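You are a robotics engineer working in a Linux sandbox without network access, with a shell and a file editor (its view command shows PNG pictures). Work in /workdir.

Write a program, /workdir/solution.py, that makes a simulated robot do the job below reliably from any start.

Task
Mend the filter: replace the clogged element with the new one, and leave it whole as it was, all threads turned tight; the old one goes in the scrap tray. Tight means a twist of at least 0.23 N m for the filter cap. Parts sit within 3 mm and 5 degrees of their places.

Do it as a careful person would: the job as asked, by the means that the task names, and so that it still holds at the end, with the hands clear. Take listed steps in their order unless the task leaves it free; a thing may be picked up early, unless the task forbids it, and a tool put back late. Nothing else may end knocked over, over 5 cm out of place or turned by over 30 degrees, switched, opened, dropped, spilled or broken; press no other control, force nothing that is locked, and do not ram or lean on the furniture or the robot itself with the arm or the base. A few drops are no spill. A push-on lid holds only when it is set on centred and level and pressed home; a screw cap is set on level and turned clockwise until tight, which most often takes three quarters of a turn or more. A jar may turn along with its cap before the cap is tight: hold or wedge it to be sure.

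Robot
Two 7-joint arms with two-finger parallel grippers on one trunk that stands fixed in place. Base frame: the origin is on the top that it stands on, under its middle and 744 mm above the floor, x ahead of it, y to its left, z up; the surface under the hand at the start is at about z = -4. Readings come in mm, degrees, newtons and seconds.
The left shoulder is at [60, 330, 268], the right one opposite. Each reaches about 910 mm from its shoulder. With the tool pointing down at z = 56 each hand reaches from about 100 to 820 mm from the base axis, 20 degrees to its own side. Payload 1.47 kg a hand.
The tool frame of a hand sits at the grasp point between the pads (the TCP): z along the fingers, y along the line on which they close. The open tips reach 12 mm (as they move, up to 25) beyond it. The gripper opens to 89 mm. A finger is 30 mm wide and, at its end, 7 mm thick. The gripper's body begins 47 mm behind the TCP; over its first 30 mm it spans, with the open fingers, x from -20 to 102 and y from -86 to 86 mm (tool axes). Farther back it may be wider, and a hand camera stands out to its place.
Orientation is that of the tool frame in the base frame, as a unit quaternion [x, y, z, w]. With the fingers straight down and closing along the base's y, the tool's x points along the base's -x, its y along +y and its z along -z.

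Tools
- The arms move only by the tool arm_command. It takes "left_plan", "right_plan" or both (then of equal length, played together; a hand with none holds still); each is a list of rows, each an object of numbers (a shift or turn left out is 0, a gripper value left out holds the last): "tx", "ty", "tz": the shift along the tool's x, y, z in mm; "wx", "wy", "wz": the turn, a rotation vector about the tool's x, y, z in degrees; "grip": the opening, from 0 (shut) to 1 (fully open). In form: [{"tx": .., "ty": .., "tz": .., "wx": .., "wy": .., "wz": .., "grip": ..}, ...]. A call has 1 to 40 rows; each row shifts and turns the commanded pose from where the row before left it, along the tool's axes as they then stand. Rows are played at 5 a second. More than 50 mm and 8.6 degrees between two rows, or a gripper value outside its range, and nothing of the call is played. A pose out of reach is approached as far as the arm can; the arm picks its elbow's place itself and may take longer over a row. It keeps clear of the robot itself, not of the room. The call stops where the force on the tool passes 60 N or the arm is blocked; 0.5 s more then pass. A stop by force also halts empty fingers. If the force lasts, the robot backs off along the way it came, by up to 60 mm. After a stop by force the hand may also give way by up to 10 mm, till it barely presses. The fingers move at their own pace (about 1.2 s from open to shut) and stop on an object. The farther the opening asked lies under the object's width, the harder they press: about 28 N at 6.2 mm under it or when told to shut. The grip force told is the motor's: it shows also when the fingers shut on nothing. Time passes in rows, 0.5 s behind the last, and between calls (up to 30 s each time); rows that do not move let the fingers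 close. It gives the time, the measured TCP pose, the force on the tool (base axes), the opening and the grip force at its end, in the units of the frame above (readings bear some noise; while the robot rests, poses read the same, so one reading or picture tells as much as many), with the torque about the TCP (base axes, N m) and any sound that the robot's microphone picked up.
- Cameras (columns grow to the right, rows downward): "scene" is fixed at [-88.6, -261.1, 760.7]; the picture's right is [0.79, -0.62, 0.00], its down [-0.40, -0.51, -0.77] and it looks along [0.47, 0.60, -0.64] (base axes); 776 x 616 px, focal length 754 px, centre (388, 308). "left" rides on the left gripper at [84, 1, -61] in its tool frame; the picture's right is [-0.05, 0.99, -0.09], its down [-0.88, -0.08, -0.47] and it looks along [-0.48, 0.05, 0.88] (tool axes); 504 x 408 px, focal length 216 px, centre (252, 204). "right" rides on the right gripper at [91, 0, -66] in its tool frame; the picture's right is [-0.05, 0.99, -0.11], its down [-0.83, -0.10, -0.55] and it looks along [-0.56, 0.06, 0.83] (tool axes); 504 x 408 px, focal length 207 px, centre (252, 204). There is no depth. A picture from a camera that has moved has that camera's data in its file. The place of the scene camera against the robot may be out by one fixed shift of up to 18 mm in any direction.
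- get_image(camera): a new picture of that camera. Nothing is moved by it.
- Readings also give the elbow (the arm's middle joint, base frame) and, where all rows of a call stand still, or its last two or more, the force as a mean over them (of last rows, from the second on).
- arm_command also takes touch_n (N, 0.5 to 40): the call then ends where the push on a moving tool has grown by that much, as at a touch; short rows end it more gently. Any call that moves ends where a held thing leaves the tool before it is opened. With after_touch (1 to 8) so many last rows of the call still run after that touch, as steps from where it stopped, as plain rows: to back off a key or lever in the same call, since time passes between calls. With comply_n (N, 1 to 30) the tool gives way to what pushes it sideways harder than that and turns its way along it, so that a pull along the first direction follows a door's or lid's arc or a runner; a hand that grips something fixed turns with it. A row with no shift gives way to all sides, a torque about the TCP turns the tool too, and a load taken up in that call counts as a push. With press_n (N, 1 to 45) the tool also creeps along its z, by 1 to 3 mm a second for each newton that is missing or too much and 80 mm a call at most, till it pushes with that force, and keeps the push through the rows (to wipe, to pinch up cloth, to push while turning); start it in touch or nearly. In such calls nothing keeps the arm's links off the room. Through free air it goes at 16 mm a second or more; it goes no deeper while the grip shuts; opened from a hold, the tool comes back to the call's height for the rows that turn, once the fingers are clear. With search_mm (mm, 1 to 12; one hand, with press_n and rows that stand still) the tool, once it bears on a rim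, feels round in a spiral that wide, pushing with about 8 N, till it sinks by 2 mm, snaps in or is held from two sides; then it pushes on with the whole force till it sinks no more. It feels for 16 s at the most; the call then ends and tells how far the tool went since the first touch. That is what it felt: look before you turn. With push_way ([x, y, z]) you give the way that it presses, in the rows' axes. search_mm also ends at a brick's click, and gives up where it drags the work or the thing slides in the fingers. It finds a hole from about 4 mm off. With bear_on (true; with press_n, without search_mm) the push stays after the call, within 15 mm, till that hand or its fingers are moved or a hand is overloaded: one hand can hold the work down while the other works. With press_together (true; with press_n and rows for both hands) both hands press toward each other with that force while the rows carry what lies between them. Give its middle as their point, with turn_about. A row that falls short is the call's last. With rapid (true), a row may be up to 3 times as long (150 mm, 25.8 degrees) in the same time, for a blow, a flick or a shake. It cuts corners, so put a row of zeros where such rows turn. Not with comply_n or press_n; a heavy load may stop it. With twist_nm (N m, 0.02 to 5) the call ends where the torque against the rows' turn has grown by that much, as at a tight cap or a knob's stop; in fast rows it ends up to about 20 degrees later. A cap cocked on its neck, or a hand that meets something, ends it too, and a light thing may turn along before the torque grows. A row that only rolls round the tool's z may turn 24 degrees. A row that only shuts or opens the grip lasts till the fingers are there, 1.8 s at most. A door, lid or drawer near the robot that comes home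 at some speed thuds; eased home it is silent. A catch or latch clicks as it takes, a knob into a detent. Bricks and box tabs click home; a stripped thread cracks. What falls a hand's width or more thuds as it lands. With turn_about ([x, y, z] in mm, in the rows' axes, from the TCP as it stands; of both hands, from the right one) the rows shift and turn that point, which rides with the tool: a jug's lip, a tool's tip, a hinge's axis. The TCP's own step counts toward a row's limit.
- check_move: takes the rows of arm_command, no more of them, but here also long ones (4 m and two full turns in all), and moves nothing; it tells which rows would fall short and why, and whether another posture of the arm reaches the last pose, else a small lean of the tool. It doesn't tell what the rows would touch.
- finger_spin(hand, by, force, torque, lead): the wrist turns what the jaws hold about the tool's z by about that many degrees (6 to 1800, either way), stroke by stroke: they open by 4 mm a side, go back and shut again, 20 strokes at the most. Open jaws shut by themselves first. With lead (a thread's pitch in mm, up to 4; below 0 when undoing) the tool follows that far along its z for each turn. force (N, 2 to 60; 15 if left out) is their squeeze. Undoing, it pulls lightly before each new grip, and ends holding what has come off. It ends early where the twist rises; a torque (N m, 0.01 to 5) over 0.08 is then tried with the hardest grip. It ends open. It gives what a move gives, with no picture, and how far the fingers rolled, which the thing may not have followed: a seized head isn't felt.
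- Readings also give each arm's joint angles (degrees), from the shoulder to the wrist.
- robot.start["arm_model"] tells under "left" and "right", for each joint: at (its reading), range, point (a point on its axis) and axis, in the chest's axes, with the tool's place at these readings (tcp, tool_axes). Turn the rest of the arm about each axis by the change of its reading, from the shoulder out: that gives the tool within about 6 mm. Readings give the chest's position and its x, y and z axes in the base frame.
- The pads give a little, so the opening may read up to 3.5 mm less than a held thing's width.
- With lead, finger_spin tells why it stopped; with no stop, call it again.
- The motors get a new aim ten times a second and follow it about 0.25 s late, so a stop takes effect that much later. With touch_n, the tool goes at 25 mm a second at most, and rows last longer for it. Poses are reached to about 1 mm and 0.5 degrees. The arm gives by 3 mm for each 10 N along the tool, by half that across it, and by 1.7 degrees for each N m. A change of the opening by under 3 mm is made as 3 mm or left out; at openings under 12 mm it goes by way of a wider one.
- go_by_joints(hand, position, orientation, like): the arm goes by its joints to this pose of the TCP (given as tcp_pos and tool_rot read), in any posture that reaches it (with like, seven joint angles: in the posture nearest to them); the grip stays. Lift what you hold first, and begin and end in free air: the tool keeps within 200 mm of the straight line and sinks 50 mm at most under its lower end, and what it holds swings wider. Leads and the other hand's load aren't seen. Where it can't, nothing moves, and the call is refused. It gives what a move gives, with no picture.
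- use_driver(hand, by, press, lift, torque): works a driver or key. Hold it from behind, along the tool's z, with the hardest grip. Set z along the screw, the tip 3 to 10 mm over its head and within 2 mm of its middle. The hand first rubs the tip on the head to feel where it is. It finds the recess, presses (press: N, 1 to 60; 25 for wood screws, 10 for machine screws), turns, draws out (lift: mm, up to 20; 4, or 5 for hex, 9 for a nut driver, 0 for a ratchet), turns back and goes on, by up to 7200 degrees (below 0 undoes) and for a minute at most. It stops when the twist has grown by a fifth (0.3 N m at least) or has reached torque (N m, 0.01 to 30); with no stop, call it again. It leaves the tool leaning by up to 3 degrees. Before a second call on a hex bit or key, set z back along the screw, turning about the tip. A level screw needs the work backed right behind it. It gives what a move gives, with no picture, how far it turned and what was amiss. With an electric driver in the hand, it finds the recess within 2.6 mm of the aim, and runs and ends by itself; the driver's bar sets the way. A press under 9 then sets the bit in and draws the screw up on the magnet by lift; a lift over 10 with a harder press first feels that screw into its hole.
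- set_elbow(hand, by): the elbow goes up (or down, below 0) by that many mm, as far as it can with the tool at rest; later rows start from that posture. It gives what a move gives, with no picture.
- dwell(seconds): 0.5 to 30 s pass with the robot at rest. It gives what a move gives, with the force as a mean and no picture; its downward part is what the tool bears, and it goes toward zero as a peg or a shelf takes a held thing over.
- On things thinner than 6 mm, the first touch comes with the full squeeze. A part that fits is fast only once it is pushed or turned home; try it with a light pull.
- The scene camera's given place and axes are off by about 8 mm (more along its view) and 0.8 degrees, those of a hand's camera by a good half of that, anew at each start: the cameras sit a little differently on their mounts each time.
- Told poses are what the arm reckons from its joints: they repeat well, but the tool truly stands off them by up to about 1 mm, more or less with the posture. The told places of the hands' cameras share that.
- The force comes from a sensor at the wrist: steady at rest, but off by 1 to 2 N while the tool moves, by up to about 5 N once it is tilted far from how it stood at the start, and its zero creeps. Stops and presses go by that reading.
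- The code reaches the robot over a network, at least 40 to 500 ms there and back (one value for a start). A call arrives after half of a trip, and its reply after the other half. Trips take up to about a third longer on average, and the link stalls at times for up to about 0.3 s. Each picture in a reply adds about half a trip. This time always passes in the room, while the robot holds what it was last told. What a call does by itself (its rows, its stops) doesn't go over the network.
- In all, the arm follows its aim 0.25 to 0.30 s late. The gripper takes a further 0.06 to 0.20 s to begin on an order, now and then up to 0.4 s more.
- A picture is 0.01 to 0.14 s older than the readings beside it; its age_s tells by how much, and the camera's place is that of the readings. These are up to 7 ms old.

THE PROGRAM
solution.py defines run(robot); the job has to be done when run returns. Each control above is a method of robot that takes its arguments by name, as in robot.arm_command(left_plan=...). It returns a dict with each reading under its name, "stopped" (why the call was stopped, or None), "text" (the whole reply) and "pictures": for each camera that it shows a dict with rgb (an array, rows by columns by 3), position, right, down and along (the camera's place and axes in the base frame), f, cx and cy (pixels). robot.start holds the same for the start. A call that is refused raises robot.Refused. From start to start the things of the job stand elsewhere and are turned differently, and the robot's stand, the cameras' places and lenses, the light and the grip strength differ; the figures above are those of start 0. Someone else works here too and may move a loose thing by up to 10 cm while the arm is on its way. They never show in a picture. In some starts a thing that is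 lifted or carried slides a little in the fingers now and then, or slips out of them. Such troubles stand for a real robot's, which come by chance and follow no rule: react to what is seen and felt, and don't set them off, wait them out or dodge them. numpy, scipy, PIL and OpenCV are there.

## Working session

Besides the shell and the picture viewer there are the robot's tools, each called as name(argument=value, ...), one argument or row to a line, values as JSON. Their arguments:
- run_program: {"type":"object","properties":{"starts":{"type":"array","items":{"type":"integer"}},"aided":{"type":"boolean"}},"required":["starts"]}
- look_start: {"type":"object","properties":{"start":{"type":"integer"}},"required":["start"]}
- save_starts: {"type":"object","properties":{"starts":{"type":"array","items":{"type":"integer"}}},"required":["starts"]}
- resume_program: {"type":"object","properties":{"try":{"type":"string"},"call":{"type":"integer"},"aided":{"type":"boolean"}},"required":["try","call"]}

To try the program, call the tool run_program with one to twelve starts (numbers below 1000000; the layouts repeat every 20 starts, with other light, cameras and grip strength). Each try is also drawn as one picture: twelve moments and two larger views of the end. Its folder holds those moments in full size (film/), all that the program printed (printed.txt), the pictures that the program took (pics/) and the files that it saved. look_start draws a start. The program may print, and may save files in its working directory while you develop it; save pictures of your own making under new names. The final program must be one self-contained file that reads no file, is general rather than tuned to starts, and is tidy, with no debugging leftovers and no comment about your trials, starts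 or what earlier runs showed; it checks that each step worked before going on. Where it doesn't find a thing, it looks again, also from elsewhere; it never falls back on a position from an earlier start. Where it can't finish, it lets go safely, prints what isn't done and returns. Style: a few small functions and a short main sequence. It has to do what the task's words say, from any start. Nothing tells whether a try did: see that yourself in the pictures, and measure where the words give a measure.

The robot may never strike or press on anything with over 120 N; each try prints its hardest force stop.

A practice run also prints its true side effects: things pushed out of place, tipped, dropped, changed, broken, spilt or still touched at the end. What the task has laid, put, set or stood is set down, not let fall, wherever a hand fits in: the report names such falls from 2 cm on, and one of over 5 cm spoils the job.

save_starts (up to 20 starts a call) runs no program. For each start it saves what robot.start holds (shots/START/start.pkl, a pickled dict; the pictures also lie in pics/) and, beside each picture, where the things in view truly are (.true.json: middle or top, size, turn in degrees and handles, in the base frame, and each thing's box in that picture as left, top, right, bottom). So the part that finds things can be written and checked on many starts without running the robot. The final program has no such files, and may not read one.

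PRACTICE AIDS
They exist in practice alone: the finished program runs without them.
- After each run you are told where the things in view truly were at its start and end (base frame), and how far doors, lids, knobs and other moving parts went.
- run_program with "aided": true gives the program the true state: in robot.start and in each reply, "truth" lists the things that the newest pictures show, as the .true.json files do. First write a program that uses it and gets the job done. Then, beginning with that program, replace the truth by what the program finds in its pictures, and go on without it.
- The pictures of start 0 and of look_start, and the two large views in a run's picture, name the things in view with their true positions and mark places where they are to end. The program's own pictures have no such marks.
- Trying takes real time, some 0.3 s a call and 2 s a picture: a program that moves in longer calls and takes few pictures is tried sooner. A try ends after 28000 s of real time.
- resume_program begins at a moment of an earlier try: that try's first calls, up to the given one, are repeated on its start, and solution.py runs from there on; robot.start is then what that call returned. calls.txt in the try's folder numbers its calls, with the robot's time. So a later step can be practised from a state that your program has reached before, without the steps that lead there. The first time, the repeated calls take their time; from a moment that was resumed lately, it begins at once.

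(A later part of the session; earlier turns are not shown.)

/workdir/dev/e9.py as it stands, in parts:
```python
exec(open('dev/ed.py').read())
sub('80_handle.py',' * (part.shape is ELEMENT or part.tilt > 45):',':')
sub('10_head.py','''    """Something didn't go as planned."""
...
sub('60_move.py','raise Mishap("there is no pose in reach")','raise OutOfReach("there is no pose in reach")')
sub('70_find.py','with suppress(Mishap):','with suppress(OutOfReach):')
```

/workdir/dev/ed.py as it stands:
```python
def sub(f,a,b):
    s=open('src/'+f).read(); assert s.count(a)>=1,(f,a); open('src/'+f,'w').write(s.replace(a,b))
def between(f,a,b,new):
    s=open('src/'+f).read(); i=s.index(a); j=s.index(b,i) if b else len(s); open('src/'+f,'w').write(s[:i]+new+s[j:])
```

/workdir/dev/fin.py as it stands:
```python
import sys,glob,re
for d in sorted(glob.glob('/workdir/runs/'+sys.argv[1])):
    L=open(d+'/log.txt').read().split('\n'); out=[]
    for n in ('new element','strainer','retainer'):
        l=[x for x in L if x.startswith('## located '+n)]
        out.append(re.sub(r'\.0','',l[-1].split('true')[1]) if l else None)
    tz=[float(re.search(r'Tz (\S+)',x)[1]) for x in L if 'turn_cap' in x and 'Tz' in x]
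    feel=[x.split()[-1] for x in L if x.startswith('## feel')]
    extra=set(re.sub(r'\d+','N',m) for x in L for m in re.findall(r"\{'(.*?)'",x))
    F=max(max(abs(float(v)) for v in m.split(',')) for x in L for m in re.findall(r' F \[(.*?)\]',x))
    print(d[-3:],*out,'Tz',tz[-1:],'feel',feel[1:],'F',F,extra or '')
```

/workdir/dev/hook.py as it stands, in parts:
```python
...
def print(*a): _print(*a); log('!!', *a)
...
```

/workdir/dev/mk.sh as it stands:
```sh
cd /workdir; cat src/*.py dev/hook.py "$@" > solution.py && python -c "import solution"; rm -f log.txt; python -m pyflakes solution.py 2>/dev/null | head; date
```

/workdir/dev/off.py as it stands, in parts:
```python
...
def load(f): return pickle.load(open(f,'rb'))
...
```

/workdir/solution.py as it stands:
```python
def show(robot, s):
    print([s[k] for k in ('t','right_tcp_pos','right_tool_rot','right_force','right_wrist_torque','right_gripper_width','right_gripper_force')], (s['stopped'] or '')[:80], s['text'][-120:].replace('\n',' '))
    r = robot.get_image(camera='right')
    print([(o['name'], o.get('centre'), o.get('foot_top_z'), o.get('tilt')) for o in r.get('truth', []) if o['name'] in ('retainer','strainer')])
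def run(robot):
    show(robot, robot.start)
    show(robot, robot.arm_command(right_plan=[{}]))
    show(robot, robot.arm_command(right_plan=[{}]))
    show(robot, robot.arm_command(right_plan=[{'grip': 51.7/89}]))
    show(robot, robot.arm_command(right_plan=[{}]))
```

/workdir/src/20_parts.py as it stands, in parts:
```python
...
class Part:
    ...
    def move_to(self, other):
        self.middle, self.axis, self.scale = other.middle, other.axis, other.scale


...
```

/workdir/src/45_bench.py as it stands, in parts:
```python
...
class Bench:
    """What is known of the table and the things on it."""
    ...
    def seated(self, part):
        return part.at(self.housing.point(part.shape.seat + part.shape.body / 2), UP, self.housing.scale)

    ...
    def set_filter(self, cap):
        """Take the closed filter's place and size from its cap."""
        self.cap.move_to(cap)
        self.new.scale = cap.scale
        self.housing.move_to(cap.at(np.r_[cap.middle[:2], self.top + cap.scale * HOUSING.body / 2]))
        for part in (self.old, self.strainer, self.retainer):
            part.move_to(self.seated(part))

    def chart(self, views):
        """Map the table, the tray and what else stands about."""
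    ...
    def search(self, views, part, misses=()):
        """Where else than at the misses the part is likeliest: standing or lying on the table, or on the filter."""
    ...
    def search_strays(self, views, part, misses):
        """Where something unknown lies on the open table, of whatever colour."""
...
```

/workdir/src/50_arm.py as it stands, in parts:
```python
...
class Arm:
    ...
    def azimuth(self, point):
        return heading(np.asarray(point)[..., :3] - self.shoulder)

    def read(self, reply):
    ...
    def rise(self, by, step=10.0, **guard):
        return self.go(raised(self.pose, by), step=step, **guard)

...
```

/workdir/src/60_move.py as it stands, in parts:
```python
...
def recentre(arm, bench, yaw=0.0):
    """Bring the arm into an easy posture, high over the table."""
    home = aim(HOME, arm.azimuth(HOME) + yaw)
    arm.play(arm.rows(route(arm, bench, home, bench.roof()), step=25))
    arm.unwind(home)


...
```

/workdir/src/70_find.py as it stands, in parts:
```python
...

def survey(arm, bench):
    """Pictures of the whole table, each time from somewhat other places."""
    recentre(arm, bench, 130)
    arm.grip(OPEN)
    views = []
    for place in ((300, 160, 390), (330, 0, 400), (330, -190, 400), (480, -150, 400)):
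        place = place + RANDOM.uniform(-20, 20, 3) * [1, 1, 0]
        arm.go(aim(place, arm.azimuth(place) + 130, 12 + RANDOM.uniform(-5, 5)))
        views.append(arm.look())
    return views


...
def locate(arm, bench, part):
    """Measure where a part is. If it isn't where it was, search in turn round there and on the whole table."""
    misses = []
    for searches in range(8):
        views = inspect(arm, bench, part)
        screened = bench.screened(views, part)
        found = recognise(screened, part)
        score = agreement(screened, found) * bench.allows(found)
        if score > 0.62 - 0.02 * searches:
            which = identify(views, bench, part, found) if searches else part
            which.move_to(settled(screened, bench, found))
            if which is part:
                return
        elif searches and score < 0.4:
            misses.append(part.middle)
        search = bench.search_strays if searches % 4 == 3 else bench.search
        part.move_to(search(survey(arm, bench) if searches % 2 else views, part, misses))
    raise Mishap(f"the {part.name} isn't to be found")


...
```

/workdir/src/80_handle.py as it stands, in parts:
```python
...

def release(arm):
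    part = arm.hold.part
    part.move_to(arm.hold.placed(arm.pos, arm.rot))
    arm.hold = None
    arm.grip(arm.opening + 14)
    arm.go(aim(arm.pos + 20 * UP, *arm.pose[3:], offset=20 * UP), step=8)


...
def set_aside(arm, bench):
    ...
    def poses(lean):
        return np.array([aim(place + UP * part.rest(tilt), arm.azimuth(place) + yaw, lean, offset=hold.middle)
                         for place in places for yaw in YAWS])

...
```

```bash
cd /workdir && cat > dev/e10.py <<'EOF'
exec(open('dev/ed.py').read())
sub('80_handle.py','''def release(arm):
    part = arm.hold.part
''','''def release(arm):
    """Let the hand come to rest without load, open it and draw it back."""
    arm.rise(0.5)
    part = arm.hold.part
''')
EOF
python dev/e10.py && bash dev/mk.sh
```

```text
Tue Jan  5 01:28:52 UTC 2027
```

run_program(
  starts=[429,430,432,434,435,436,437,439,442,443,451,453],
  aided=true,
)

```text
start 429: the program ran to its end; ended at 865 s after 443 calls; force stops 0; side effects: none; picture: runs/044_start429/film.png
truly, at the start (base frame, mm): new element middle [291.0, 277.0, 32.0], turned -120.0 degrees; filter cap middle [258.0, 139.0, 106.0], turned -88.0 degrees; diesel scrap top [160.0, -12.0, -2.0], turned -104.0 degrees; leaflet middle [500.0, 159.0, 133.0], turned -92.0 degrees; scrap tray middle [160.0, -12.0, 6.0], turned -104.0 degrees
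truly, at the end (base frame, mm): new element middle [259.0, 139.0, 75.0], turned -122.0 degrees; filter cap middle [258.0, 139.0, 106.0], turned 7.0 degrees; clogged element middle [159.0, -16.0, 36.0], turned -83.0 degrees; diesel scrap top [160.0, -12.0, -2.0], turned -104.0 degrees; leaflet middle [500.0, 159.0, 133.0], turned -92.0 degrees; scrap tray middle [160.0, -12.0, 6.0], turned -104.0 degrees
Trying again: stopped in row 9 (right hand): the held thing left the tool; the commanded pose is now the measured one
The filter is mended.

start 430: the program ran to its end; ended at 809 s after 428 calls; force stops 0; side effects: none; picture: runs/044_start430/film.png
truly, at the start (base frame, mm): new element middle [348.0, 116.0, 33.0], turned 95.0 degrees; filter cap middle [274.0, 22.0, 108.0], turned -88.0 degrees; diesel scrap top [255.0, -221.0, -2.0], turned -71.0 degrees; leaflet middle [582.0, -54.0, 137.0], turned -93.0 degrees; scrap tray middle [255.0, -221.0, 7.0], turned -71.0 degrees
truly, at the end (base frame, mm): new element middle [274.0, 23.0, 76.0], turned 111.0 degrees; filter cap middle [274.0, 22.0, 108.0], turned 14.0 degrees; clogged element middle [257.0, -224.0, 37.0], turned -88.0 degrees; diesel scrap top [255.0, -221.0, -2.0], turned -71.0 degrees; leaflet middle [582.0, -54.0, 137.0], turned -93.0 degrees; scrap tray middle [255.0, -221.0, 7.0], turned -71.0 degrees
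The filter is mended.

start 432: the program ran to its end; ended at 702 s after 418 calls; force stops 0; side effects: none; picture: runs/044_start432/film.png
truly, at the start (base frame, mm): new element middle [237.0, 343.0, 30.0], turned 118.0 degrees; filter cap middle [250.0, 160.0, 99.0], turned -79.0 degrees; diesel scrap top [140.0, 42.0, -3.0], turned -77.0 degrees; leaflet middle [526.0, 207.0, 133.0], turned -64.0 degrees
truly, at the end (base frame, mm): new element middle [250.0, 160.0, 69.0], turned 24.0 degrees; filter cap middle [250.0, 160.0, 99.0], turned -177.0 degrees; clogged element middle [140.0, 39.0, 34.0], turned -97.0 degrees; diesel scrap top [140.0, 42.0, -3.0], turned -77.0 degrees; scrap tray middle [140.0, 42.0, 5.0], turned -77.0 degrees; leaflet middle [526.0, 207.0, 133.0], turned -64.0 degrees
The filter is mended.

start 434: the program ran to its end; ended at 704 s after 418 calls; force stops 0; side effects: none; picture: runs/044_start434/film.png
truly, at the start (base frame, mm): new element middle [318.0, 288.0, 40.0], turned -122.0 degrees; filter cap middle [277.0, 172.0, 117.0], turned -85.0 degrees; diesel scrap top [145.0, -18.0, 3.0], turned -85.0 degrees; leaflet middle [577.0, 207.0, 140.0], turned -80.0 degrees
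truly, at the end (base frame, mm): new element middle [277.0, 173.0, 84.0], turned -169.0 degrees; filter cap middle [277.0, 172.0, 117.0], turned 170.0 degrees; clogged element middle [145.0, -15.0, 44.0], turned -122.0 degrees; scrap tray middle [145.0, -18.0, 11.0], turned -85.0 degrees; leaflet middle [577.0, 207.0, 140.0], turned -80.0 degrees
The filter is mended.

start 435: the program ran to its end; ended at 811 s after 474 calls; force stops 0; side effects: none; picture: runs/044_start435/film.png
truly, at the start (base frame, mm): new element middle [256.0, 356.0, 28.0], turned -51.0 degrees; filter cap middle [278.0, 147.0, 98.0], turned 122.0 degrees; diesel scrap top [375.0, -18.0, -4.0], turned -80.0 degrees; leaflet middle [580.0, 102.0, 116.0], turned -92.0 degrees; scrap tray middle [375.0, -18.0, 4.0], turned -80.0 degrees
truly, at the end (base frame, mm): new element middle [278.0, 147.0, 67.0], turned -141.0 degrees; filter cap middle [278.0, 147.0, 96.0], turned -22.0 degrees; clogged element middle [380.0, -20.0, 32.0], turned -98.0 degrees; diesel scrap top [375.0, -18.0, -4.0], turned -80.0 degrees; scrap tray middle [375.0, -18.0, 4.0], turned -80.0 degrees; leaflet middle [580.0, 102.0, 116.0], turned -92.0 degrees
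Trying again: stopped in row 10 (right hand): the held thing left the tool; the commanded pose is now the measured one
The filter is mended.

start 436: the program ran to its end; ended at 810 s after 419 calls; force stops 0; side effects: none; picture: runs/044_start436/film.png
truly, at the start (base frame, mm): new element middle [215.0, 207.0, 30.0], turned 122.0 degrees; filter cap middle [286.0, 90.0, 101.0], turned -99.0 degrees; diesel scrap top [247.0, -99.0, -2.0], turned -34.0 degrees; leaflet middle [517.0, 30.0, 123.0], turned -71.0 degrees; scrap tray middle [247.0, -99.0, 6.0], turned -34.0 degrees
truly, at the end (base frame, mm): new element middle [286.0, 91.0, 69.0], turned 110.0 degrees; filter cap middle [286.0, 90.0, 98.0], turned 113.0 degrees; clogged element middle [246.0, -99.0, 34.0], turned -85.0 degrees; diesel scrap top [247.0, -99.0, -2.0], turned -34.0 degrees; leaflet middle [517.0, 30.0, 123.0], turned -71.0 degrees; scrap tray middle [247.0, -99.0, 6.0], turned -34.0 degrees
The filter is mended.

start 437: the program ran to its end; ended at 718 s after 425 calls; force stops 0; side effects: none; picture: runs/044_start437/film.png
truly, at the start (base frame, mm): new element middle [163.0, 180.0, 31.0], turned -108.0 degrees; filter cap middle [314.0, 94.0, 105.0], turned -93.0 degrees; diesel scrap top [287.0, -111.0, -4.0], turned -119.0 degrees; leaflet middle [565.0, -48.0, 119.0], turned -82.0 degrees; scrap tray middle [287.0, -111.0, 4.0], turned -119.0 degrees
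truly, at the end (base frame, mm): new element middle [314.0, 95.0, 74.0], turned -38.0 degrees; filter cap middle [314.0, 94.0, 105.0], turned 176.0 degrees; clogged element middle [295.0, -90.0, 35.0], turned -106.0 degrees; diesel scrap top [288.0, -110.0, -4.0], turned -119.0 degrees; scrap tray middle [288.0, -110.0, 4.0], turned -119.0 degrees; leaflet middle [565.0, -48.0, 119.0], turned -82.0 degrees
The filter is mended.

start 439: the program ran to its end; ended at 945 s after 477 calls; force stops 0; side effects: none; picture: runs/044_start439/film.png
truly, at the start (base frame, mm): new element middle [326.0, 162.0, 36.0], turned -47.0 degrees; filter cap middle [320.0, 36.0, 111.0], turned -105.0 degrees; diesel scrap top [226.0, -161.0, 1.0], turned -81.0 degrees; scrap tray middle [226.0, -161.0, 10.0], turned -81.0 degrees; leaflet middle [638.0, 37.0, 124.0], turned -106.0 degrees
truly, at the end (base frame, mm): new element middle [320.0, 36.0, 79.0], turned -100.0 degrees; filter cap middle [320.0, 36.0, 111.0], turned -78.0 degrees; clogged element middle [224.0, -165.0, 40.0], turned -115.0 degrees; diesel scrap top [227.0, -161.0, 1.0], turned -81.0 degrees; scrap tray middle [227.0, -161.0, 10.0], turned -81.0 degrees; leaflet middle [638.0, 37.0, 124.0], turned -106.0 degrees
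Trying again: the new element isn't between the fingers
The filter is mended.

start 442: the program ran to its end; ended at 813 s after 412 calls; force stops 0; side effects: none; picture: runs/044_start442/film.png
truly, at the start (base frame, mm): new element middle [248.0, 217.0, 35.0], turned -62.0 degrees; filter cap middle [240.0, 89.0, 114.0], turned 160.0 degrees; diesel scrap top [170.0, -172.0, -2.0], turned -129.0 degrees; leaflet middle [549.0, -45.0, 122.0], turned -79.0 degrees
truly, at the end (base frame, mm): new element middle [240.0, 89.0, 79.0], turned -67.0 degrees; filter cap middle [240.0, 89.0, 112.0], turned -25.0 degrees; clogged element middle [170.0, -176.0, 39.0], turned -103.0 degrees; diesel scrap top [170.0, -172.0, -2.0], turned -129.0 degrees; leaflet middle [549.0, -45.0, 122.0], turned -79.0 degrees; scrap tray middle [170.0, -172.0, 6.0], turned -129.0 degrees
The filter is mended.

start 443: the program ran to its end; ended at 852 s after 411 calls; force stops 0; side effects: none; picture: runs/044_start443/film.png
truly, at the start (base frame, mm): new element middle [204.0, 47.0, 33.0], turned 153.0 degrees; filter cap middle [318.0, -91.0, 113.0], turned -129.0 degrees; diesel scrap top [164.0, -174.0, -5.0], turned -53.0 degrees; leaflet middle [545.0, -92.0, 120.0], turned -107.0 degrees; scrap tray middle [164.0, -174.0, 3.0], turned -53.0 degrees
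truly, at the end (base frame, mm): filter cap middle [318.0, -91.0, 110.0], turned 11.0 degrees; clogged element middle [165.0, -174.0, 36.0], turned -85.0 degrees; diesel scrap top [164.0, -174.0, -5.0], turned -53.0 degrees; leaflet middle [545.0, -92.0, 120.0], turned -107.0 degrees; scrap tray middle [164.0, -174.0, 3.0], turned -53.0 degrees
The filter is mended.

start 451: the program ran to its end; ended at 711 s after 412 calls; force stops 0; side effects: none; picture: runs/044_start451/film.png
truly, at the start (base frame, mm): new element middle [418.0, -11.0, 33.0], turned 7.0 degrees; filter cap middle [535.0, 25.0, 107.0], turned 111.0 degrees; diesel scrap top [798.0, -21.0, -1.0], turned -35.0 degrees; leaflet middle [631.0, 284.0, 129.0], turned 5.0 degrees
truly, at the end (base frame, mm): new element middle [535.0, 25.0, 75.0], turned 17.0 degrees; filter cap middle [535.0, 25.0, 106.0], turned 58.0 degrees; clogged element middle [801.0, -19.0, 37.0], turned 50.0 degrees; diesel scrap top [798.0, -21.0, -1.0], turned -35.0 degrees
The filter is mended.

start 453: the program ran to its end; ended at 715 s after 420 calls; force stops 0; side effects: none; picture: runs/044_start453/film.png
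truly, at the start (base frame, mm): new element middle [178.0, 124.0, 38.0], turned 15.0 degrees; filter cap middle [243.0, 20.0, 113.0], turned 31.0 degrees; diesel scrap top [118.0, -168.0, 3.0], turned -94.0 degrees; leaflet middle [523.0, 116.0, 130.0], turned -107.0 degrees
truly, at the end (base frame, mm): filter cap middle [243.0, 20.0, 112.0], turned 164.0 degrees; clogged element middle [115.0, -148.0, 42.0], turned -48.0 degrees; diesel scrap top [118.0, -168.0, 3.0], turned -94.0 degrees; leaflet middle [523.0, 116.0, 130.0], turned -107.0 degrees; scrap tray middle [118.0, -168.0, 12.0], turned -94.0 degrees
The filter is mended.
```

```bash
cd /workdir && python dev/fin.py '044*' | cut -c1-250; cat src/*.py > solution.py; rm -rf bak/src8; cp -r src bak/src8; cp solution.py bak/final3.py; df -h /workdir | tail -1
```

```text
429  ([259, 139], [36, 114], 0)  ([259, 139], [109, 126], 0)  ([259, 139], [121, 134], 0) Tz [0.07] feel ['155.44', '155.44'] F 3.6 
430  ([274, 23], [37, 115], 0)  ([273, 23], [110, 128], 0)  ([274, 23], [122, 136], 0) Tz [-0.02] feel ['156.94', '157.14'] F 3.1 
432  ([250, 160], [33, 106], 0)  ([250, 160], [101, 117], 0)  ([250, 160], [113, 125], 0) Tz [0.06] feel ['145.64', '145.54'] F 3.4 
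434  ([276, 173], [43, 125], 0)  ([277, 172], [120, 137], 0)  ([277, 173], [132, 146], 0) Tz [0.01] feel ['168.84', '168.84'] F 3.7 
435  ([278, 147], [31, 103], 0)  ([278, 147], [99, 115], 0)  ([279, 147], [110, 122], 0) Tz [0.04] feel ['144.14', '142.74'] F 3.2 
436  ([286, 90], [34, 105], 0)  ([287, 91], [101, 117], 0)  ([286, 90], [112, 124], 0) Tz [-0.06] feel ['146.64', '144.04'] F 2.9 
437  ([314, 95], [35, 113], 0)  ([313, 95], [108, 125], 0)  ([314, 95], [120, 134], 0) Tz [0.02] feel ['155.74', '155.84'] F 3.6 
439  ([320, 36], [40, 119], 0)  ([320, 36], [113, 131], 0)  ([320, 36], [126, 139], 0) Tz [0.08] feel ['160.74', '161.14'] F 3.2 
442  ([240, 89], [39, 120], 0)  ([240, 90], [114, 132], 0)  ([240, 89], [127, 141], 0) Tz [0.1] feel ['166.14', '163.94'] F 3.5 
443  ([319, -90], [36, 118], 0)  ([318, -91], [113, 131], 0)  ([318, -91], [126, 140], 0) Tz [0.05] feel ['166.24', '163.24'] F 3.4 
451  ([535, 25], [37, 113], 0)  ([535, 25], [108, 125], 0)  ([535, 25], [120, 133], 0) Tz [0.07] feel ['155.14', '154.14'] F 5.1 
453  ([242, 20], [41, 119], 0)  ([243, 20], [114, 132], 0)  ([242, 21], [127, 140], 0) Tz [-0.01] feel ['162.54', '161.34'] F 2.9 
/dev/vda        252G   16G   66G  19% /
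```

run_program(
  starts=[500,501,502,503,504,505,506,507,508,509,510,511],
)

```text
start 500: the program ran to its end; ended at 943 s after 459 calls; force stops 0; side effects: none; picture: runs/045_start500/film.png
truly, at the start (base frame, mm): new element middle [270.0, 303.0, 32.0], turned -62.0 degrees; filter cap middle [291.0, 160.0, 103.0], turned 177.0 degrees; diesel scrap top [379.0, 22.0, 0.0], turned -79.0 degrees; scrap tray middle [379.0, 22.0, 8.0], turned -79.0 degrees; leaflet middle [578.0, 255.0, 121.0], turned -94.0 degrees
truly, at the end (base frame, mm): new element middle [291.0, 160.0, 72.0], turned -115.0 degrees; filter cap middle [291.0, 160.0, 101.0], turned 23.0 degrees; clogged element middle [380.0, 25.0, 36.0], turned -100.0 degrees; diesel scrap top [379.0, 22.0, 0.0], turned -79.0 degrees; scrap tray middle [379.0, 22.0, 8.0], turned -79.0 degrees
Trying again: the retainer isn't between the fingers
The filter is mended.

start 501: the program ran to its end; ended at 844 s after 422 calls; force stops 0; side effects: none; picture: runs/045_start501/film.png
truly, at the start (base frame, mm): new element middle [220.0, 249.0, 37.0], turned -85.0 degrees; filter cap middle [245.0, 57.0, 109.0], turned -93.0 degrees; diesel scrap top [258.0, -142.0, 3.0], turned -64.0 degrees; leaflet middle [534.0, -79.0, 135.0], turned -99.0 degrees; scrap tray middle [258.0, -142.0, 11.0], turned -64.0 degrees
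truly, at the end (base frame, mm): new element middle [245.0, 57.0, 78.0], turned -36.0 degrees; filter cap middle [245.0, 57.0, 109.0], turned -66.0 degrees; clogged element middle [255.0, -140.0, 41.0], turned -113.0 degrees; diesel scrap top [259.0, -142.0, 3.0], turned -64.0 degrees; leaflet middle [534.0, -79.0, 135.0], turned -99.0 degrees; scrap tray middle [259.0, -142.0, 11.0], turned -64.0 degrees
The filter is mended.

start 502: the program ran to its end; ended at 753 s after 411 calls; force stops 0; side effects: none; picture: runs/045_start502/film.png
truly, at the start (base frame, mm): new element middle [248.0, 217.0, 35.0], turned -62.0 degrees; filter cap middle [240.0, 88.0, 114.0], turned 160.0 degrees; diesel scrap top [170.0, -172.0, -2.0], turned -129.0 degrees; leaflet middle [549.0, -45.0, 122.0], turned -79.0 degrees; scrap tray middle [170.0, -172.0, 6.0], turned -129.0 degrees
truly, at the end (base frame, mm): new element middle [241.0, 89.0, 79.0], turned -67.0 degrees; filter cap middle [240.0, 88.0, 112.0], turned -24.0 degrees; clogged element middle [171.0, -175.0, 39.0], turned -76.0 degrees; diesel scrap top [170.0, -171.0, -2.0], turned -129.0 degrees; leaflet middle [549.0, -45.0, 122.0], turned -79.0 degrees; scrap tray middle [170.0, -171.0, 6.0], turned -129.0 degrees
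The filter is mended.

start 503: the program ran to its end; ended at 696 s after 414 calls; force stops 0; side effects: none; picture: runs/045_start503/film.png
truly, at the start (base frame, mm): new element middle [204.0, 47.0, 33.0], turned 153.0 degrees; filter cap middle [318.0, -91.0, 113.0], turned -129.0 degrees; diesel scrap top [164.0, -174.0, -5.0], turned -53.0 degrees; leaflet middle [545.0, -92.0, 120.0], turned -107.0 degrees
truly, at the end (base frame, mm): new element middle [318.0, -91.0, 77.0], turned 126.0 degrees; filter cap middle [318.0, -91.0, 110.0], turned 15.0 degrees; clogged element middle [160.0, -174.0, 36.0], turned -109.0 degrees; diesel scrap top [164.0, -174.0, -5.0], turned -53.0 degrees; leaflet middle [545.0, -92.0, 120.0], turned -107.0 degrees; scrap tray middle [164.0, -174.0, 3.0], turned -53.0 degrees
Trying again: stopped in row 21 (right hand): the held thing left the tool; the commanded pose is now the measured one
The filter is mended.

start 504: the program ran to its end; ended at 768 s after 465 calls; force stops 0; side effects: none; picture: runs/045_start504/film.png
truly, at the start (base frame, mm): new element middle [117.0, 116.0, 28.0], turned 55.0 degrees; filter cap middle [274.0, 120.0, 96.0], turned -86.0 degrees; diesel scrap top [135.0, -2.0, -3.0], turned -95.0 degrees; leaflet middle [491.0, 187.0, 130.0], turned -90.0 degrees
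truly, at the end (base frame, mm): filter cap middle [274.0, 120.0, 96.0], turned -14.0 degrees; clogged element middle [130.0, 2.0, 33.0], turned -149.0 degrees; diesel scrap top [135.0, -2.0, -3.0], turned -95.0 degrees; leaflet middle [491.0, 187.0, 130.0], turned -90.0 degrees; scrap tray middle [135.0, -2.0, 6.0], turned -95.0 degrees
Trying again: the strainer isn't between the fingers
The filter is mended.

start 505: the program ran to its end; ended at 1581 s after 806 calls; force stops 0; side effects: none; picture: runs/045_start505/film.png
truly, at the start (base frame, mm): new element middle [352.0, 145.0, 32.0], turned -95.0 degrees; filter cap middle [311.0, 35.0, 102.0], turned -81.0 degrees; diesel scrap top [257.0, -143.0, -1.0], turned -96.0 degrees; scrap tray middle [257.0, -143.0, 8.0], turned -96.0 degrees; leaflet middle [612.0, 63.0, 119.0], turned -68.0 degrees
truly, at the end (base frame, mm): new element middle [311.0, 35.0, 73.0], turned -104.0 degrees; filter cap middle [311.0, 35.0, 102.0], turned -14.0 degrees; clogged element middle [255.0, -145.0, 36.0], turned -92.0 degrees; diesel scrap top [258.0, -143.0, -1.0], turned -96.0 degrees; scrap tray middle [258.0, -143.0, 8.0], turned -96.0 degrees; leaflet middle [612.0, 63.0, 119.0], turned -68.0 degrees
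Trying again: stopped in row 7 (right hand): the held thing left the tool; the commanded pose is now the measured one
Trying again: the retainer slid in the fingers
Trying again: the retainer slid in the fingers
Trying again: stopped in row 11 (right hand): the held thing left the tool; the commanded pose is now the measured one
Trying again: the cap isn't to be found
Trying again: stopped in row 6 (right hand): the held thing left the tool; the commanded pose is now the measured one
The filter is mended.

start 506: the program ran to its end; ended at 742 s after 418 calls; force stops 0; side effects: none; picture: runs/045_start506/film.png
truly, at the start (base frame, mm): new element middle [233.0, 207.0, 38.0], turned 95.0 degrees; filter cap middle [178.0, 78.0, 112.0], turned -75.0 degrees; diesel scrap top [151.0, -142.0, 2.0], turned -101.0 degrees; leaflet middle [439.0, 210.0, 134.0], turned -76.0 degrees
truly, at the end (base frame, mm): new element middle [178.0, 79.0, 81.0], turned 96.0 degrees; filter cap middle [178.0, 78.0, 112.0], turned -68.0 degrees; clogged element middle [150.0, -140.0, 41.0], turned -114.0 degrees; diesel scrap top [152.0, -142.0, 2.0], turned -101.0 degrees; leaflet middle [439.0, 210.0, 134.0], turned -76.0 degrees; scrap tray middle [152.0, -142.0, 10.0], turned -101.0 degrees
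The filter is mended.

start 507: the program ran to its end; ended at 878 s after 417 calls; force stops 0; side effects: none; picture: runs/045_start507/film.png
truly, at the start (base frame, mm): new element middle [291.0, 237.0, 36.0], turned -55.0 degrees; filter cap middle [293.0, 33.0, 113.0], turned -93.0 degrees; diesel scrap top [175.0, -171.0, 0.0], turned -69.0 degrees; leaflet middle [506.0, 109.0, 132.0], turned -91.0 degrees; scrap tray middle [175.0, -171.0, 8.0], turned -69.0 degrees
truly, at the end (base frame, mm): new element middle [294.0, 34.0, 80.0], turned -50.0 degrees; filter cap middle [293.0, 33.0, 113.0], turned -73.0 degrees; clogged element middle [176.0, -174.0, 40.0], turned -82.0 degrees; diesel scrap top [175.0, -171.0, 0.0], turned -69.0 degrees; leaflet middle [506.0, 109.0, 132.0], turned -91.0 degrees; scrap tray middle [175.0, -171.0, 8.0], turned -69.0 degrees
The filter is mended.

start 508: the program ran to its end; ended at 900 s after 496 calls; force stops 0; side effects: none; picture: runs/045_start508/film.png
truly, at the start (base frame, mm): new element middle [348.0, 191.0, 38.0], turned 57.0 degrees; filter cap middle [297.0, 18.0, 114.0], turned 95.0 degrees; diesel scrap top [239.0, -214.0, 4.0], turned -145.0 degrees; leaflet middle [633.0, -14.0, 139.0], turned -104.0 degrees; scrap tray middle [239.0, -214.0, 13.0], turned -145.0 degrees
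truly, at the end (base frame, mm): new element middle [297.0, 18.0, 81.0], turned 6.0 degrees; filter cap middle [297.0, 18.0, 112.0], turned 179.0 degrees; clogged element middle [240.0, -215.0, 43.0], turned -96.0 degrees; diesel scrap top [239.0, -214.0, 4.0], turned -145.0 degrees; scrap tray middle [239.0, -214.0, 13.0], turned -145.0 degrees; leaflet middle [633.0, -14.0, 139.0], turned -104.0 degrees
Trying again: stopped in row 17 (right hand): the held thing left the tool; the commanded pose is now the measured one
Trying again: the new element isn't between the fingers
Trying again: stopped in row 12 (right hand): the held thing left the tool; the commanded pose is now the measured one
The filter is mended.

start 509: the program ran to its end; ended at 712 s after 415 calls; force stops 0; side effects: none; picture: runs/045_start509/film.png
truly, at the start (base frame, mm): new element middle [291.0, 277.0, 32.0], turned -120.0 degrees; filter cap middle [258.0, 139.0, 106.0], turned -88.0 degrees; leaflet middle [500.0, 159.0, 133.0], turned -92.0 degrees
truly, at the end (base frame, mm): new element middle [258.0, 140.0, 75.0], turned -123.0 degrees; filter cap middle [258.0, 139.0, 106.0], turned -135.0 degrees; clogged element middle [160.0, -10.0, 36.0], turned -128.0 degrees; leaflet middle [500.0, 159.0, 133.0], turned -92.0 degrees; scrap tray middle [160.0, -12.0, 6.0], turned -104.0 degrees
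The filter is mended.

start 510: the program ran to its end; ended at 781 s after 428 calls; force stops 0; side effects: none; picture: runs/045_start510/film.png
truly, at the start (base frame, mm): new element middle [348.0, 116.0, 33.0], turned 95.0 degrees; filter cap middle [274.0, 22.0, 108.0], turned -88.0 degrees; diesel scrap top [255.0, -221.0, -2.0], turned -71.0 degrees; leaflet middle [582.0, -54.0, 137.0], turned -93.0 degrees; scrap tray middle [255.0, -221.0, 7.0], turned -71.0 degrees
truly, at the end (base frame, mm): new element middle [274.0, 23.0, 76.0], turned 98.0 degrees; filter cap middle [274.0, 22.0, 108.0], turned 14.0 degrees; clogged element middle [255.0, -225.0, 37.0], turned -148.0 degrees; diesel scrap top [256.0, -220.0, -2.0], turned -71.0 degrees; leaflet middle [582.0, -54.0, 137.0], turned -93.0 degrees; scrap tray middle [256.0, -220.0, 7.0], turned -71.0 degrees
The filter is mended.

start 511: the program ran to its end; ended at 721 s after 419 calls; force stops 0; side effects: none; picture: runs/045_start511/film.png
truly, at the start (base frame, mm): new element middle [418.0, -11.0, 33.0], turned 7.0 degrees; filter cap middle [535.0, 25.0, 107.0], turned 111.0 degrees; diesel scrap top [798.0, -21.0, -1.0], turned -35.0 degrees; leaflet middle [631.0, 284.0, 129.0], turned 5.0 degrees
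truly, at the end (base frame, mm): new element middle [535.0, 25.0, 75.0], turned 17.0 degrees; filter cap middle [535.0, 25.0, 106.0], turned 57.0 degrees; clogged element middle [801.0, -21.0, 37.0], turned 50.0 degrees; diesel scrap top [798.0, -21.0, -1.0], turned -35.0 degrees
The filter is mended.
```

```bash
cd /workdir && ls runs/045_start505/pics | head -5; cat runs/045_start505/pics/009_right.json 2>/dev/null | head -c 600; echo; cat > dev/stk.py <<'EOF'
import sys,glob,json,cv2,numpy as np
XY={0:(291,160,101),1:(245,57,109),2:(240,88,112),3:(318,-91,110),4:(274,120,96),5:(311,35,102),6:(178,78,112),7:(293,33,113),8:(297,18,112),9:(258,139,106),10:(274,22,108),11:(535,25,106),12:(250,160,99),13:(243,20,112),14:(277,172,117),15:(278,147,96),16:(286,90,98),17:(314,94,105),18:(305,7,98),19:(320,36,111)}
ims=[]
for d in sorted(glob.glob('runs/'+sys.argv[1])):
    n=int(d.split('start')[1]); P=np.array(XY[n%20],float)+[0,0,22]; best=[]
    for f in sorted(glob.glob(d+'/pics/*_right.png'),key=lambda f:int(f.split('/')[-1].split('_')[0]))[::-1]:
        c=json.load(open(f[:-3]+'json')); v=np.array([c['right'],c['down'],c['along']])@(P-c['position'])
        if v[2]<30 or v[2]>260: continue
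        u=(c['f']*v[:2]/v[2]+[c['cx'],c['cy']]).astype(int); im=cv2.imread(f); r=int(c['f']*60/v[2])
        if not(r*.6<u[0]<504-r*.6 and r*.6<u[1]<408-r*.6): continue
        cr=cv2.getRectSubPix(im,(2*r,2*r),(float(u[0]),float(u[1]))); cr=cv2.resize(cr,(210,210),interpolation=cv2.INTER_CUBIC); m=cr[85:125,85:125].astype(float)
        if (m[...,2]>1.5*m[...,1]).mean()>.4:
            cv2.putText(cr,'%d %s'%(n,f.split('/')[-1][:-10]),(3,14),0,.5,(0,255,255),1); best.append(cr)
            if len(best)==2: break
    ims+=best+[np.zeros((210,210,3),np.uint8)]*(2-len(best))
while len(ims)%6: ims.append(ims[0]*0)
cv2.imwrite('/tmp/stk_%s.png'%sys.argv[1][:3],np.vstack([np.hstack(ims[i:i+6]) for i in range(0,len(ims),6)]))
EOF
python dev/stk.py '045*'
```

```text
000_left.json
000_left.png
000_right.json
000_right.png
000_scene.json
{"position": [214.3, 150.6, 473.6], "right": [-0.2895, 0.957, 0.0194], "down": [0.916, 0.2711, 0.2956], "along": [0.2776, 0.1033, -0.9551], "f": 192.3, "cx": 252.0, "cy": 204.0, "age_s": 0.039}
```

View /tmp/stk_045.png

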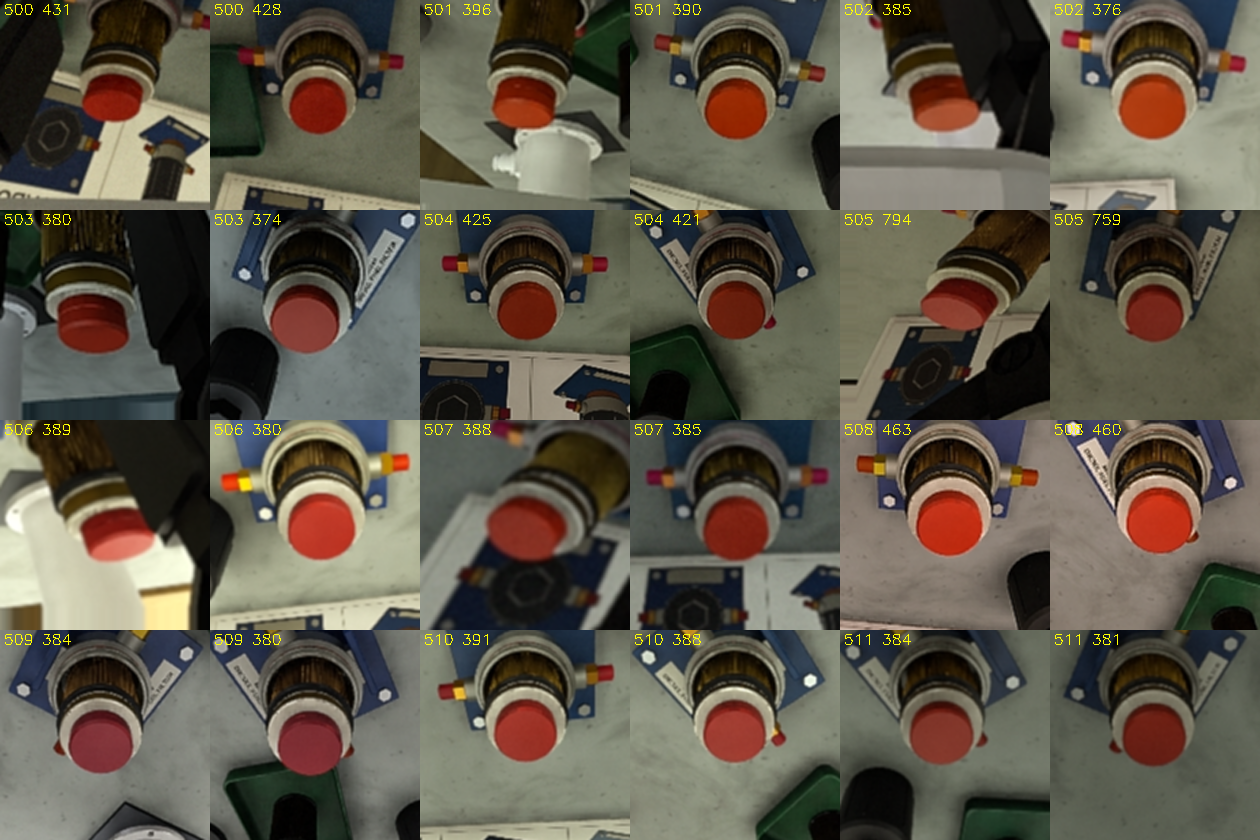

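View /workdir/runs/045_start505/film.png

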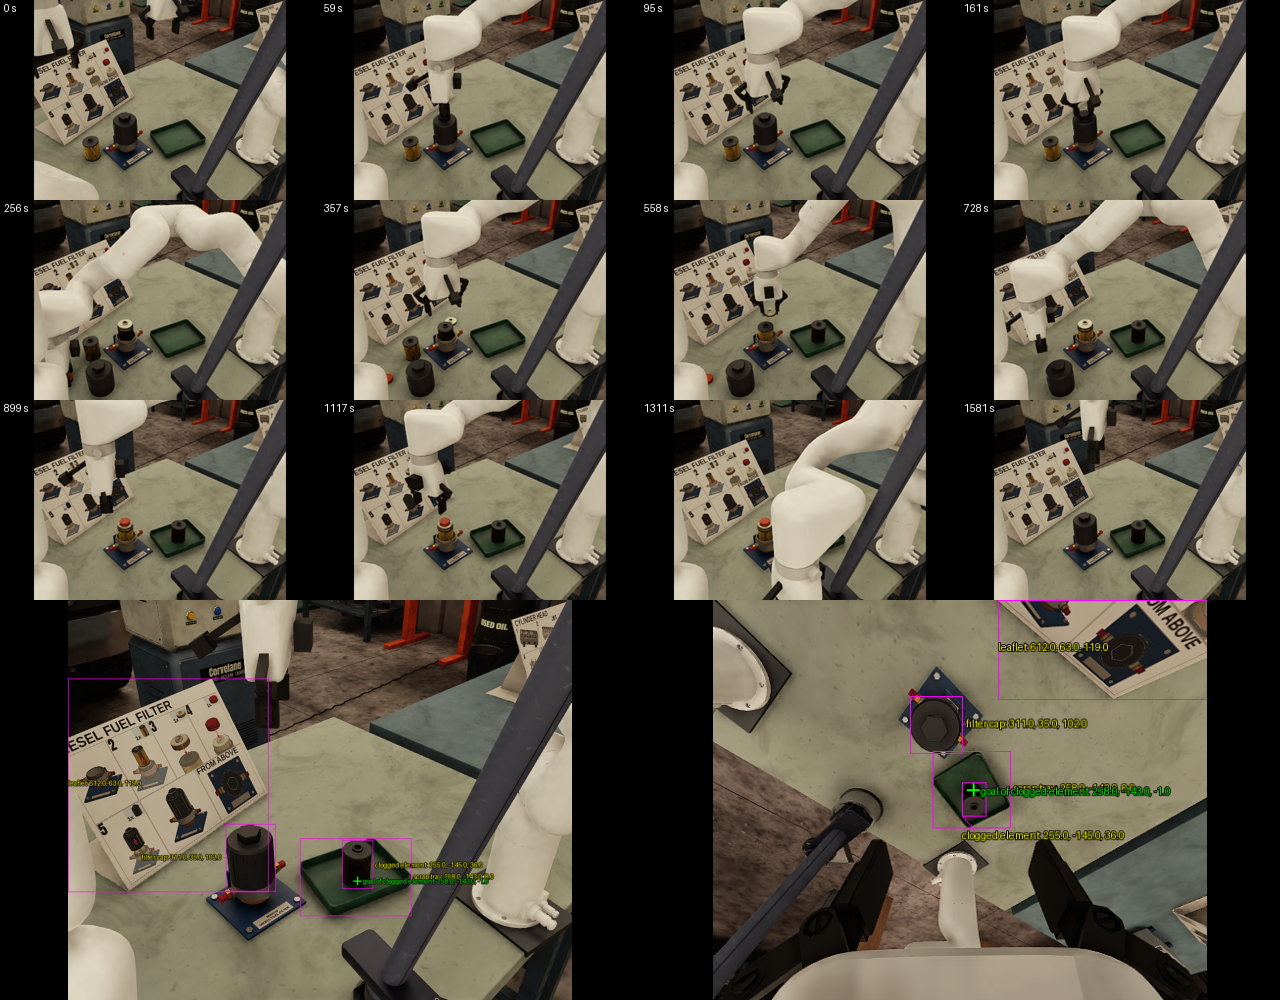

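```bash
cd /workdir && python - <<'EOF'
import glob,cv2,json,numpy as np
d='runs/045_start505'
fs=sorted(glob.glob(d+'/pics/*_right.png'),key=lambda f:int(f.split('/')[-1].split('_')[0]))[1:]
calls=[l.split() for l in open(d+'/calls.txt') if 'get_image' in l]
print(len(fs),len(calls))
ims=[]
for f,c in zip(fs,calls):
    if 815<float(c[1])<1330:
        im=cv2.resize(cv2.imread(f),(200,162),interpolation=cv2.INTER_AREA); p=json.load(open(f[:-3]+'json'))['position']
        cv2.putText(im,'%s %s %d,%d,%d'%(c[0],c[1][:-2],*p),(2,12),0,.4,(0,255,255),1); ims.append(im)
print(len(ims)); ims=ims[:64]
while len(ims)%8: ims.append(ims[0]*0)
cv2.imwrite('/tmp/m505.png',np.vstack([np.hstack(ims[i:i+8]) for i in range(0,len(ims),8)]))
EOF
```

```text
166 166
70
```

View /tmp/m505.png

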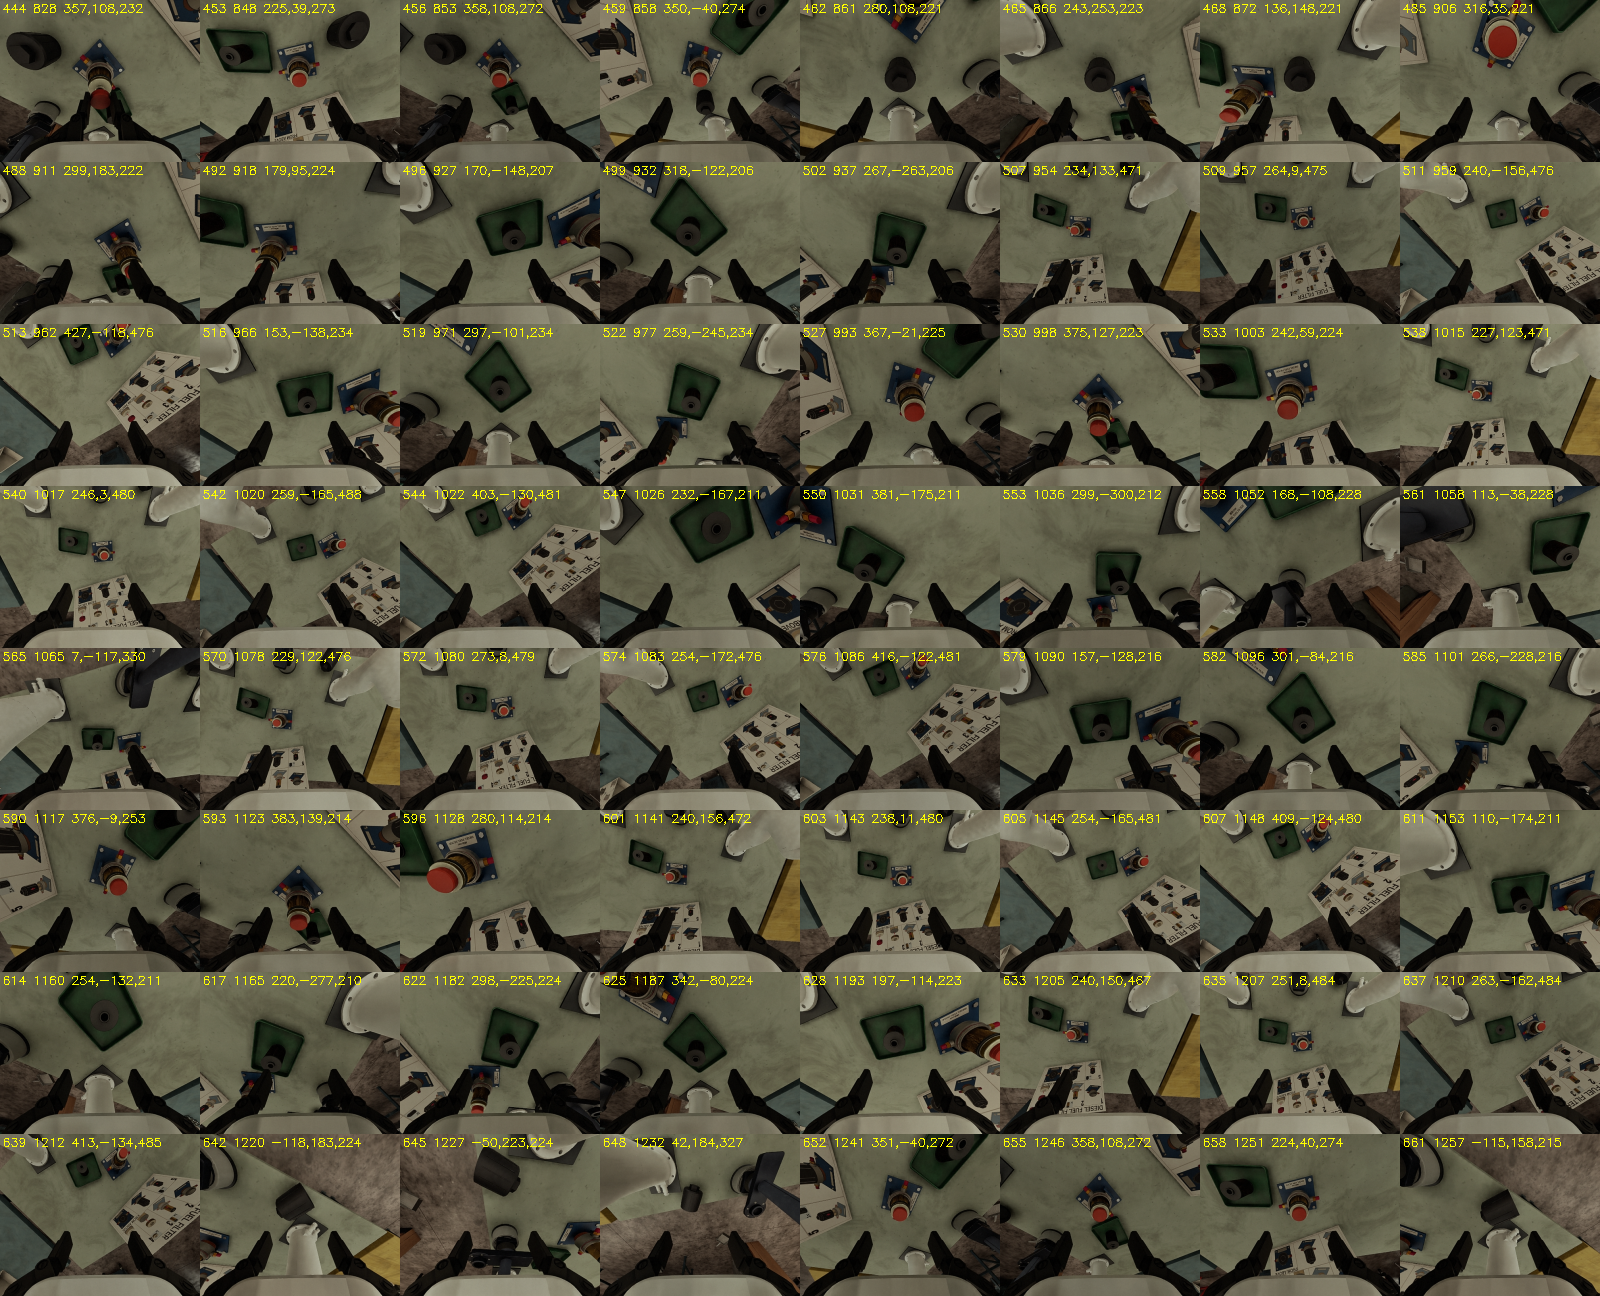

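```bash
cd /workdir && cat > dev/e11.py <<'EOF'
exec(open('dev/ed.py').read())
sub('70_find.py','''def survey(arm, bench):
    """Pictures of the whole table, each time from somewhat other places."""
    recentre(arm, bench, 130)
''','''def survey(arm, bench, backward=False):
    """Pictures of the whole table, looking ahead or back toward the robot, each time from somewhat other places."""
    yaw = -30 if backward else 130
    recentre(arm, bench, yaw)
''')
sub('70_find.py','arm.azimuth(place) + 130,','arm.azimuth(place) + yaw,')
sub('70_find.py','search(survey(arm, bench) if searches % 2','search(survey(arm, bench, searches > 3) if searches % 2')
EOF
python dev/e11.py; cat > dev/back.py <<'EOF'
def _run(robot):
    arm, bench = Arm(robot), Bench()
    bench.top = -4
    views = survey(arm, bench); bench.chart(views)
    bench.set_filter(bench.cap.at(np.array([311, 35, 96.]), UP, 0.94))
    bench.new.move_to(bench.seated(bench.new)); bench.old.move_to(bench.old.at(np.array([255, -145, 34.])))
    for k in range(3):
        print('ahead', bench.search(survey(arm, bench), bench.cap).middle)
        views = survey(arm, bench, True)
        print('back', bench.search(views, bench.cap).middle, bench.search_strays(views, bench.cap, []).middle)
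    cv2.imwrite('back.png', np.hstack([np.clip(v.rgb[..., ::-1] * 130, 0, 255).astype(np.uint8)[::2, ::2] for v in views]))
    cv2.imwrite('bulk.png', (bench.bulk * .8).astype(np.uint8))
EOF
bash dev/mk.sh dev/back.py
```

```text
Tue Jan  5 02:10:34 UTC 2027
```

resume_program(
  try="045_start505",
  call=507,
  aided=true,
)

```text
start 505: the program ran to its end; ended at 1078 s after 77 calls; force stops 0; side effects: none; picture: runs/046_start505/film.png
truly, at the start (base frame, mm): new element middle [352.0, 145.0, 32.0], turned -95.0 degrees; filter cap middle [311.0, 35.0, 102.0], turned -81.0 degrees; diesel scrap top [257.0, -143.0, -1.0], turned -96.0 degrees; scrap tray middle [257.0, -143.0, 8.0], turned -96.0 degrees; leaflet middle [612.0, 63.0, 119.0], turned -68.0 degrees
truly, at the end (base frame, mm): new element middle [311.0, 35.0, 73.0], turned -104.0 degrees; strainer middle [311.0, 35.0, 113.0], turned 40.0 degrees; retainer middle [311.0, 36.0, 123.0], turned -80.0 degrees; filter cap middle [-47.0, 217.0, 33.0], turned -110.0 degrees; clogged element middle [255.0, -145.0, 36.0], turned -92.0 degrees; diesel scrap top [258.0, -143.0, -1.0], turned -96.0 degrees; leaflet middle [612.0, 63.0, 119.0], turned -68.0 degrees
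ahead [  4.12 239.04  26.85]
back [ 252.66 -152.33   33.35] [ 305.   -205.     26.08]
ahead [ 240.1  -162.54   32.71]
back [ 248.81 -147.01   30.43] [150.   350.    26.08]
ahead [ 244.08 -148.77   19.85]
back [  7.2 237.5  23.6] [ 305.   -205.     26.08]
```

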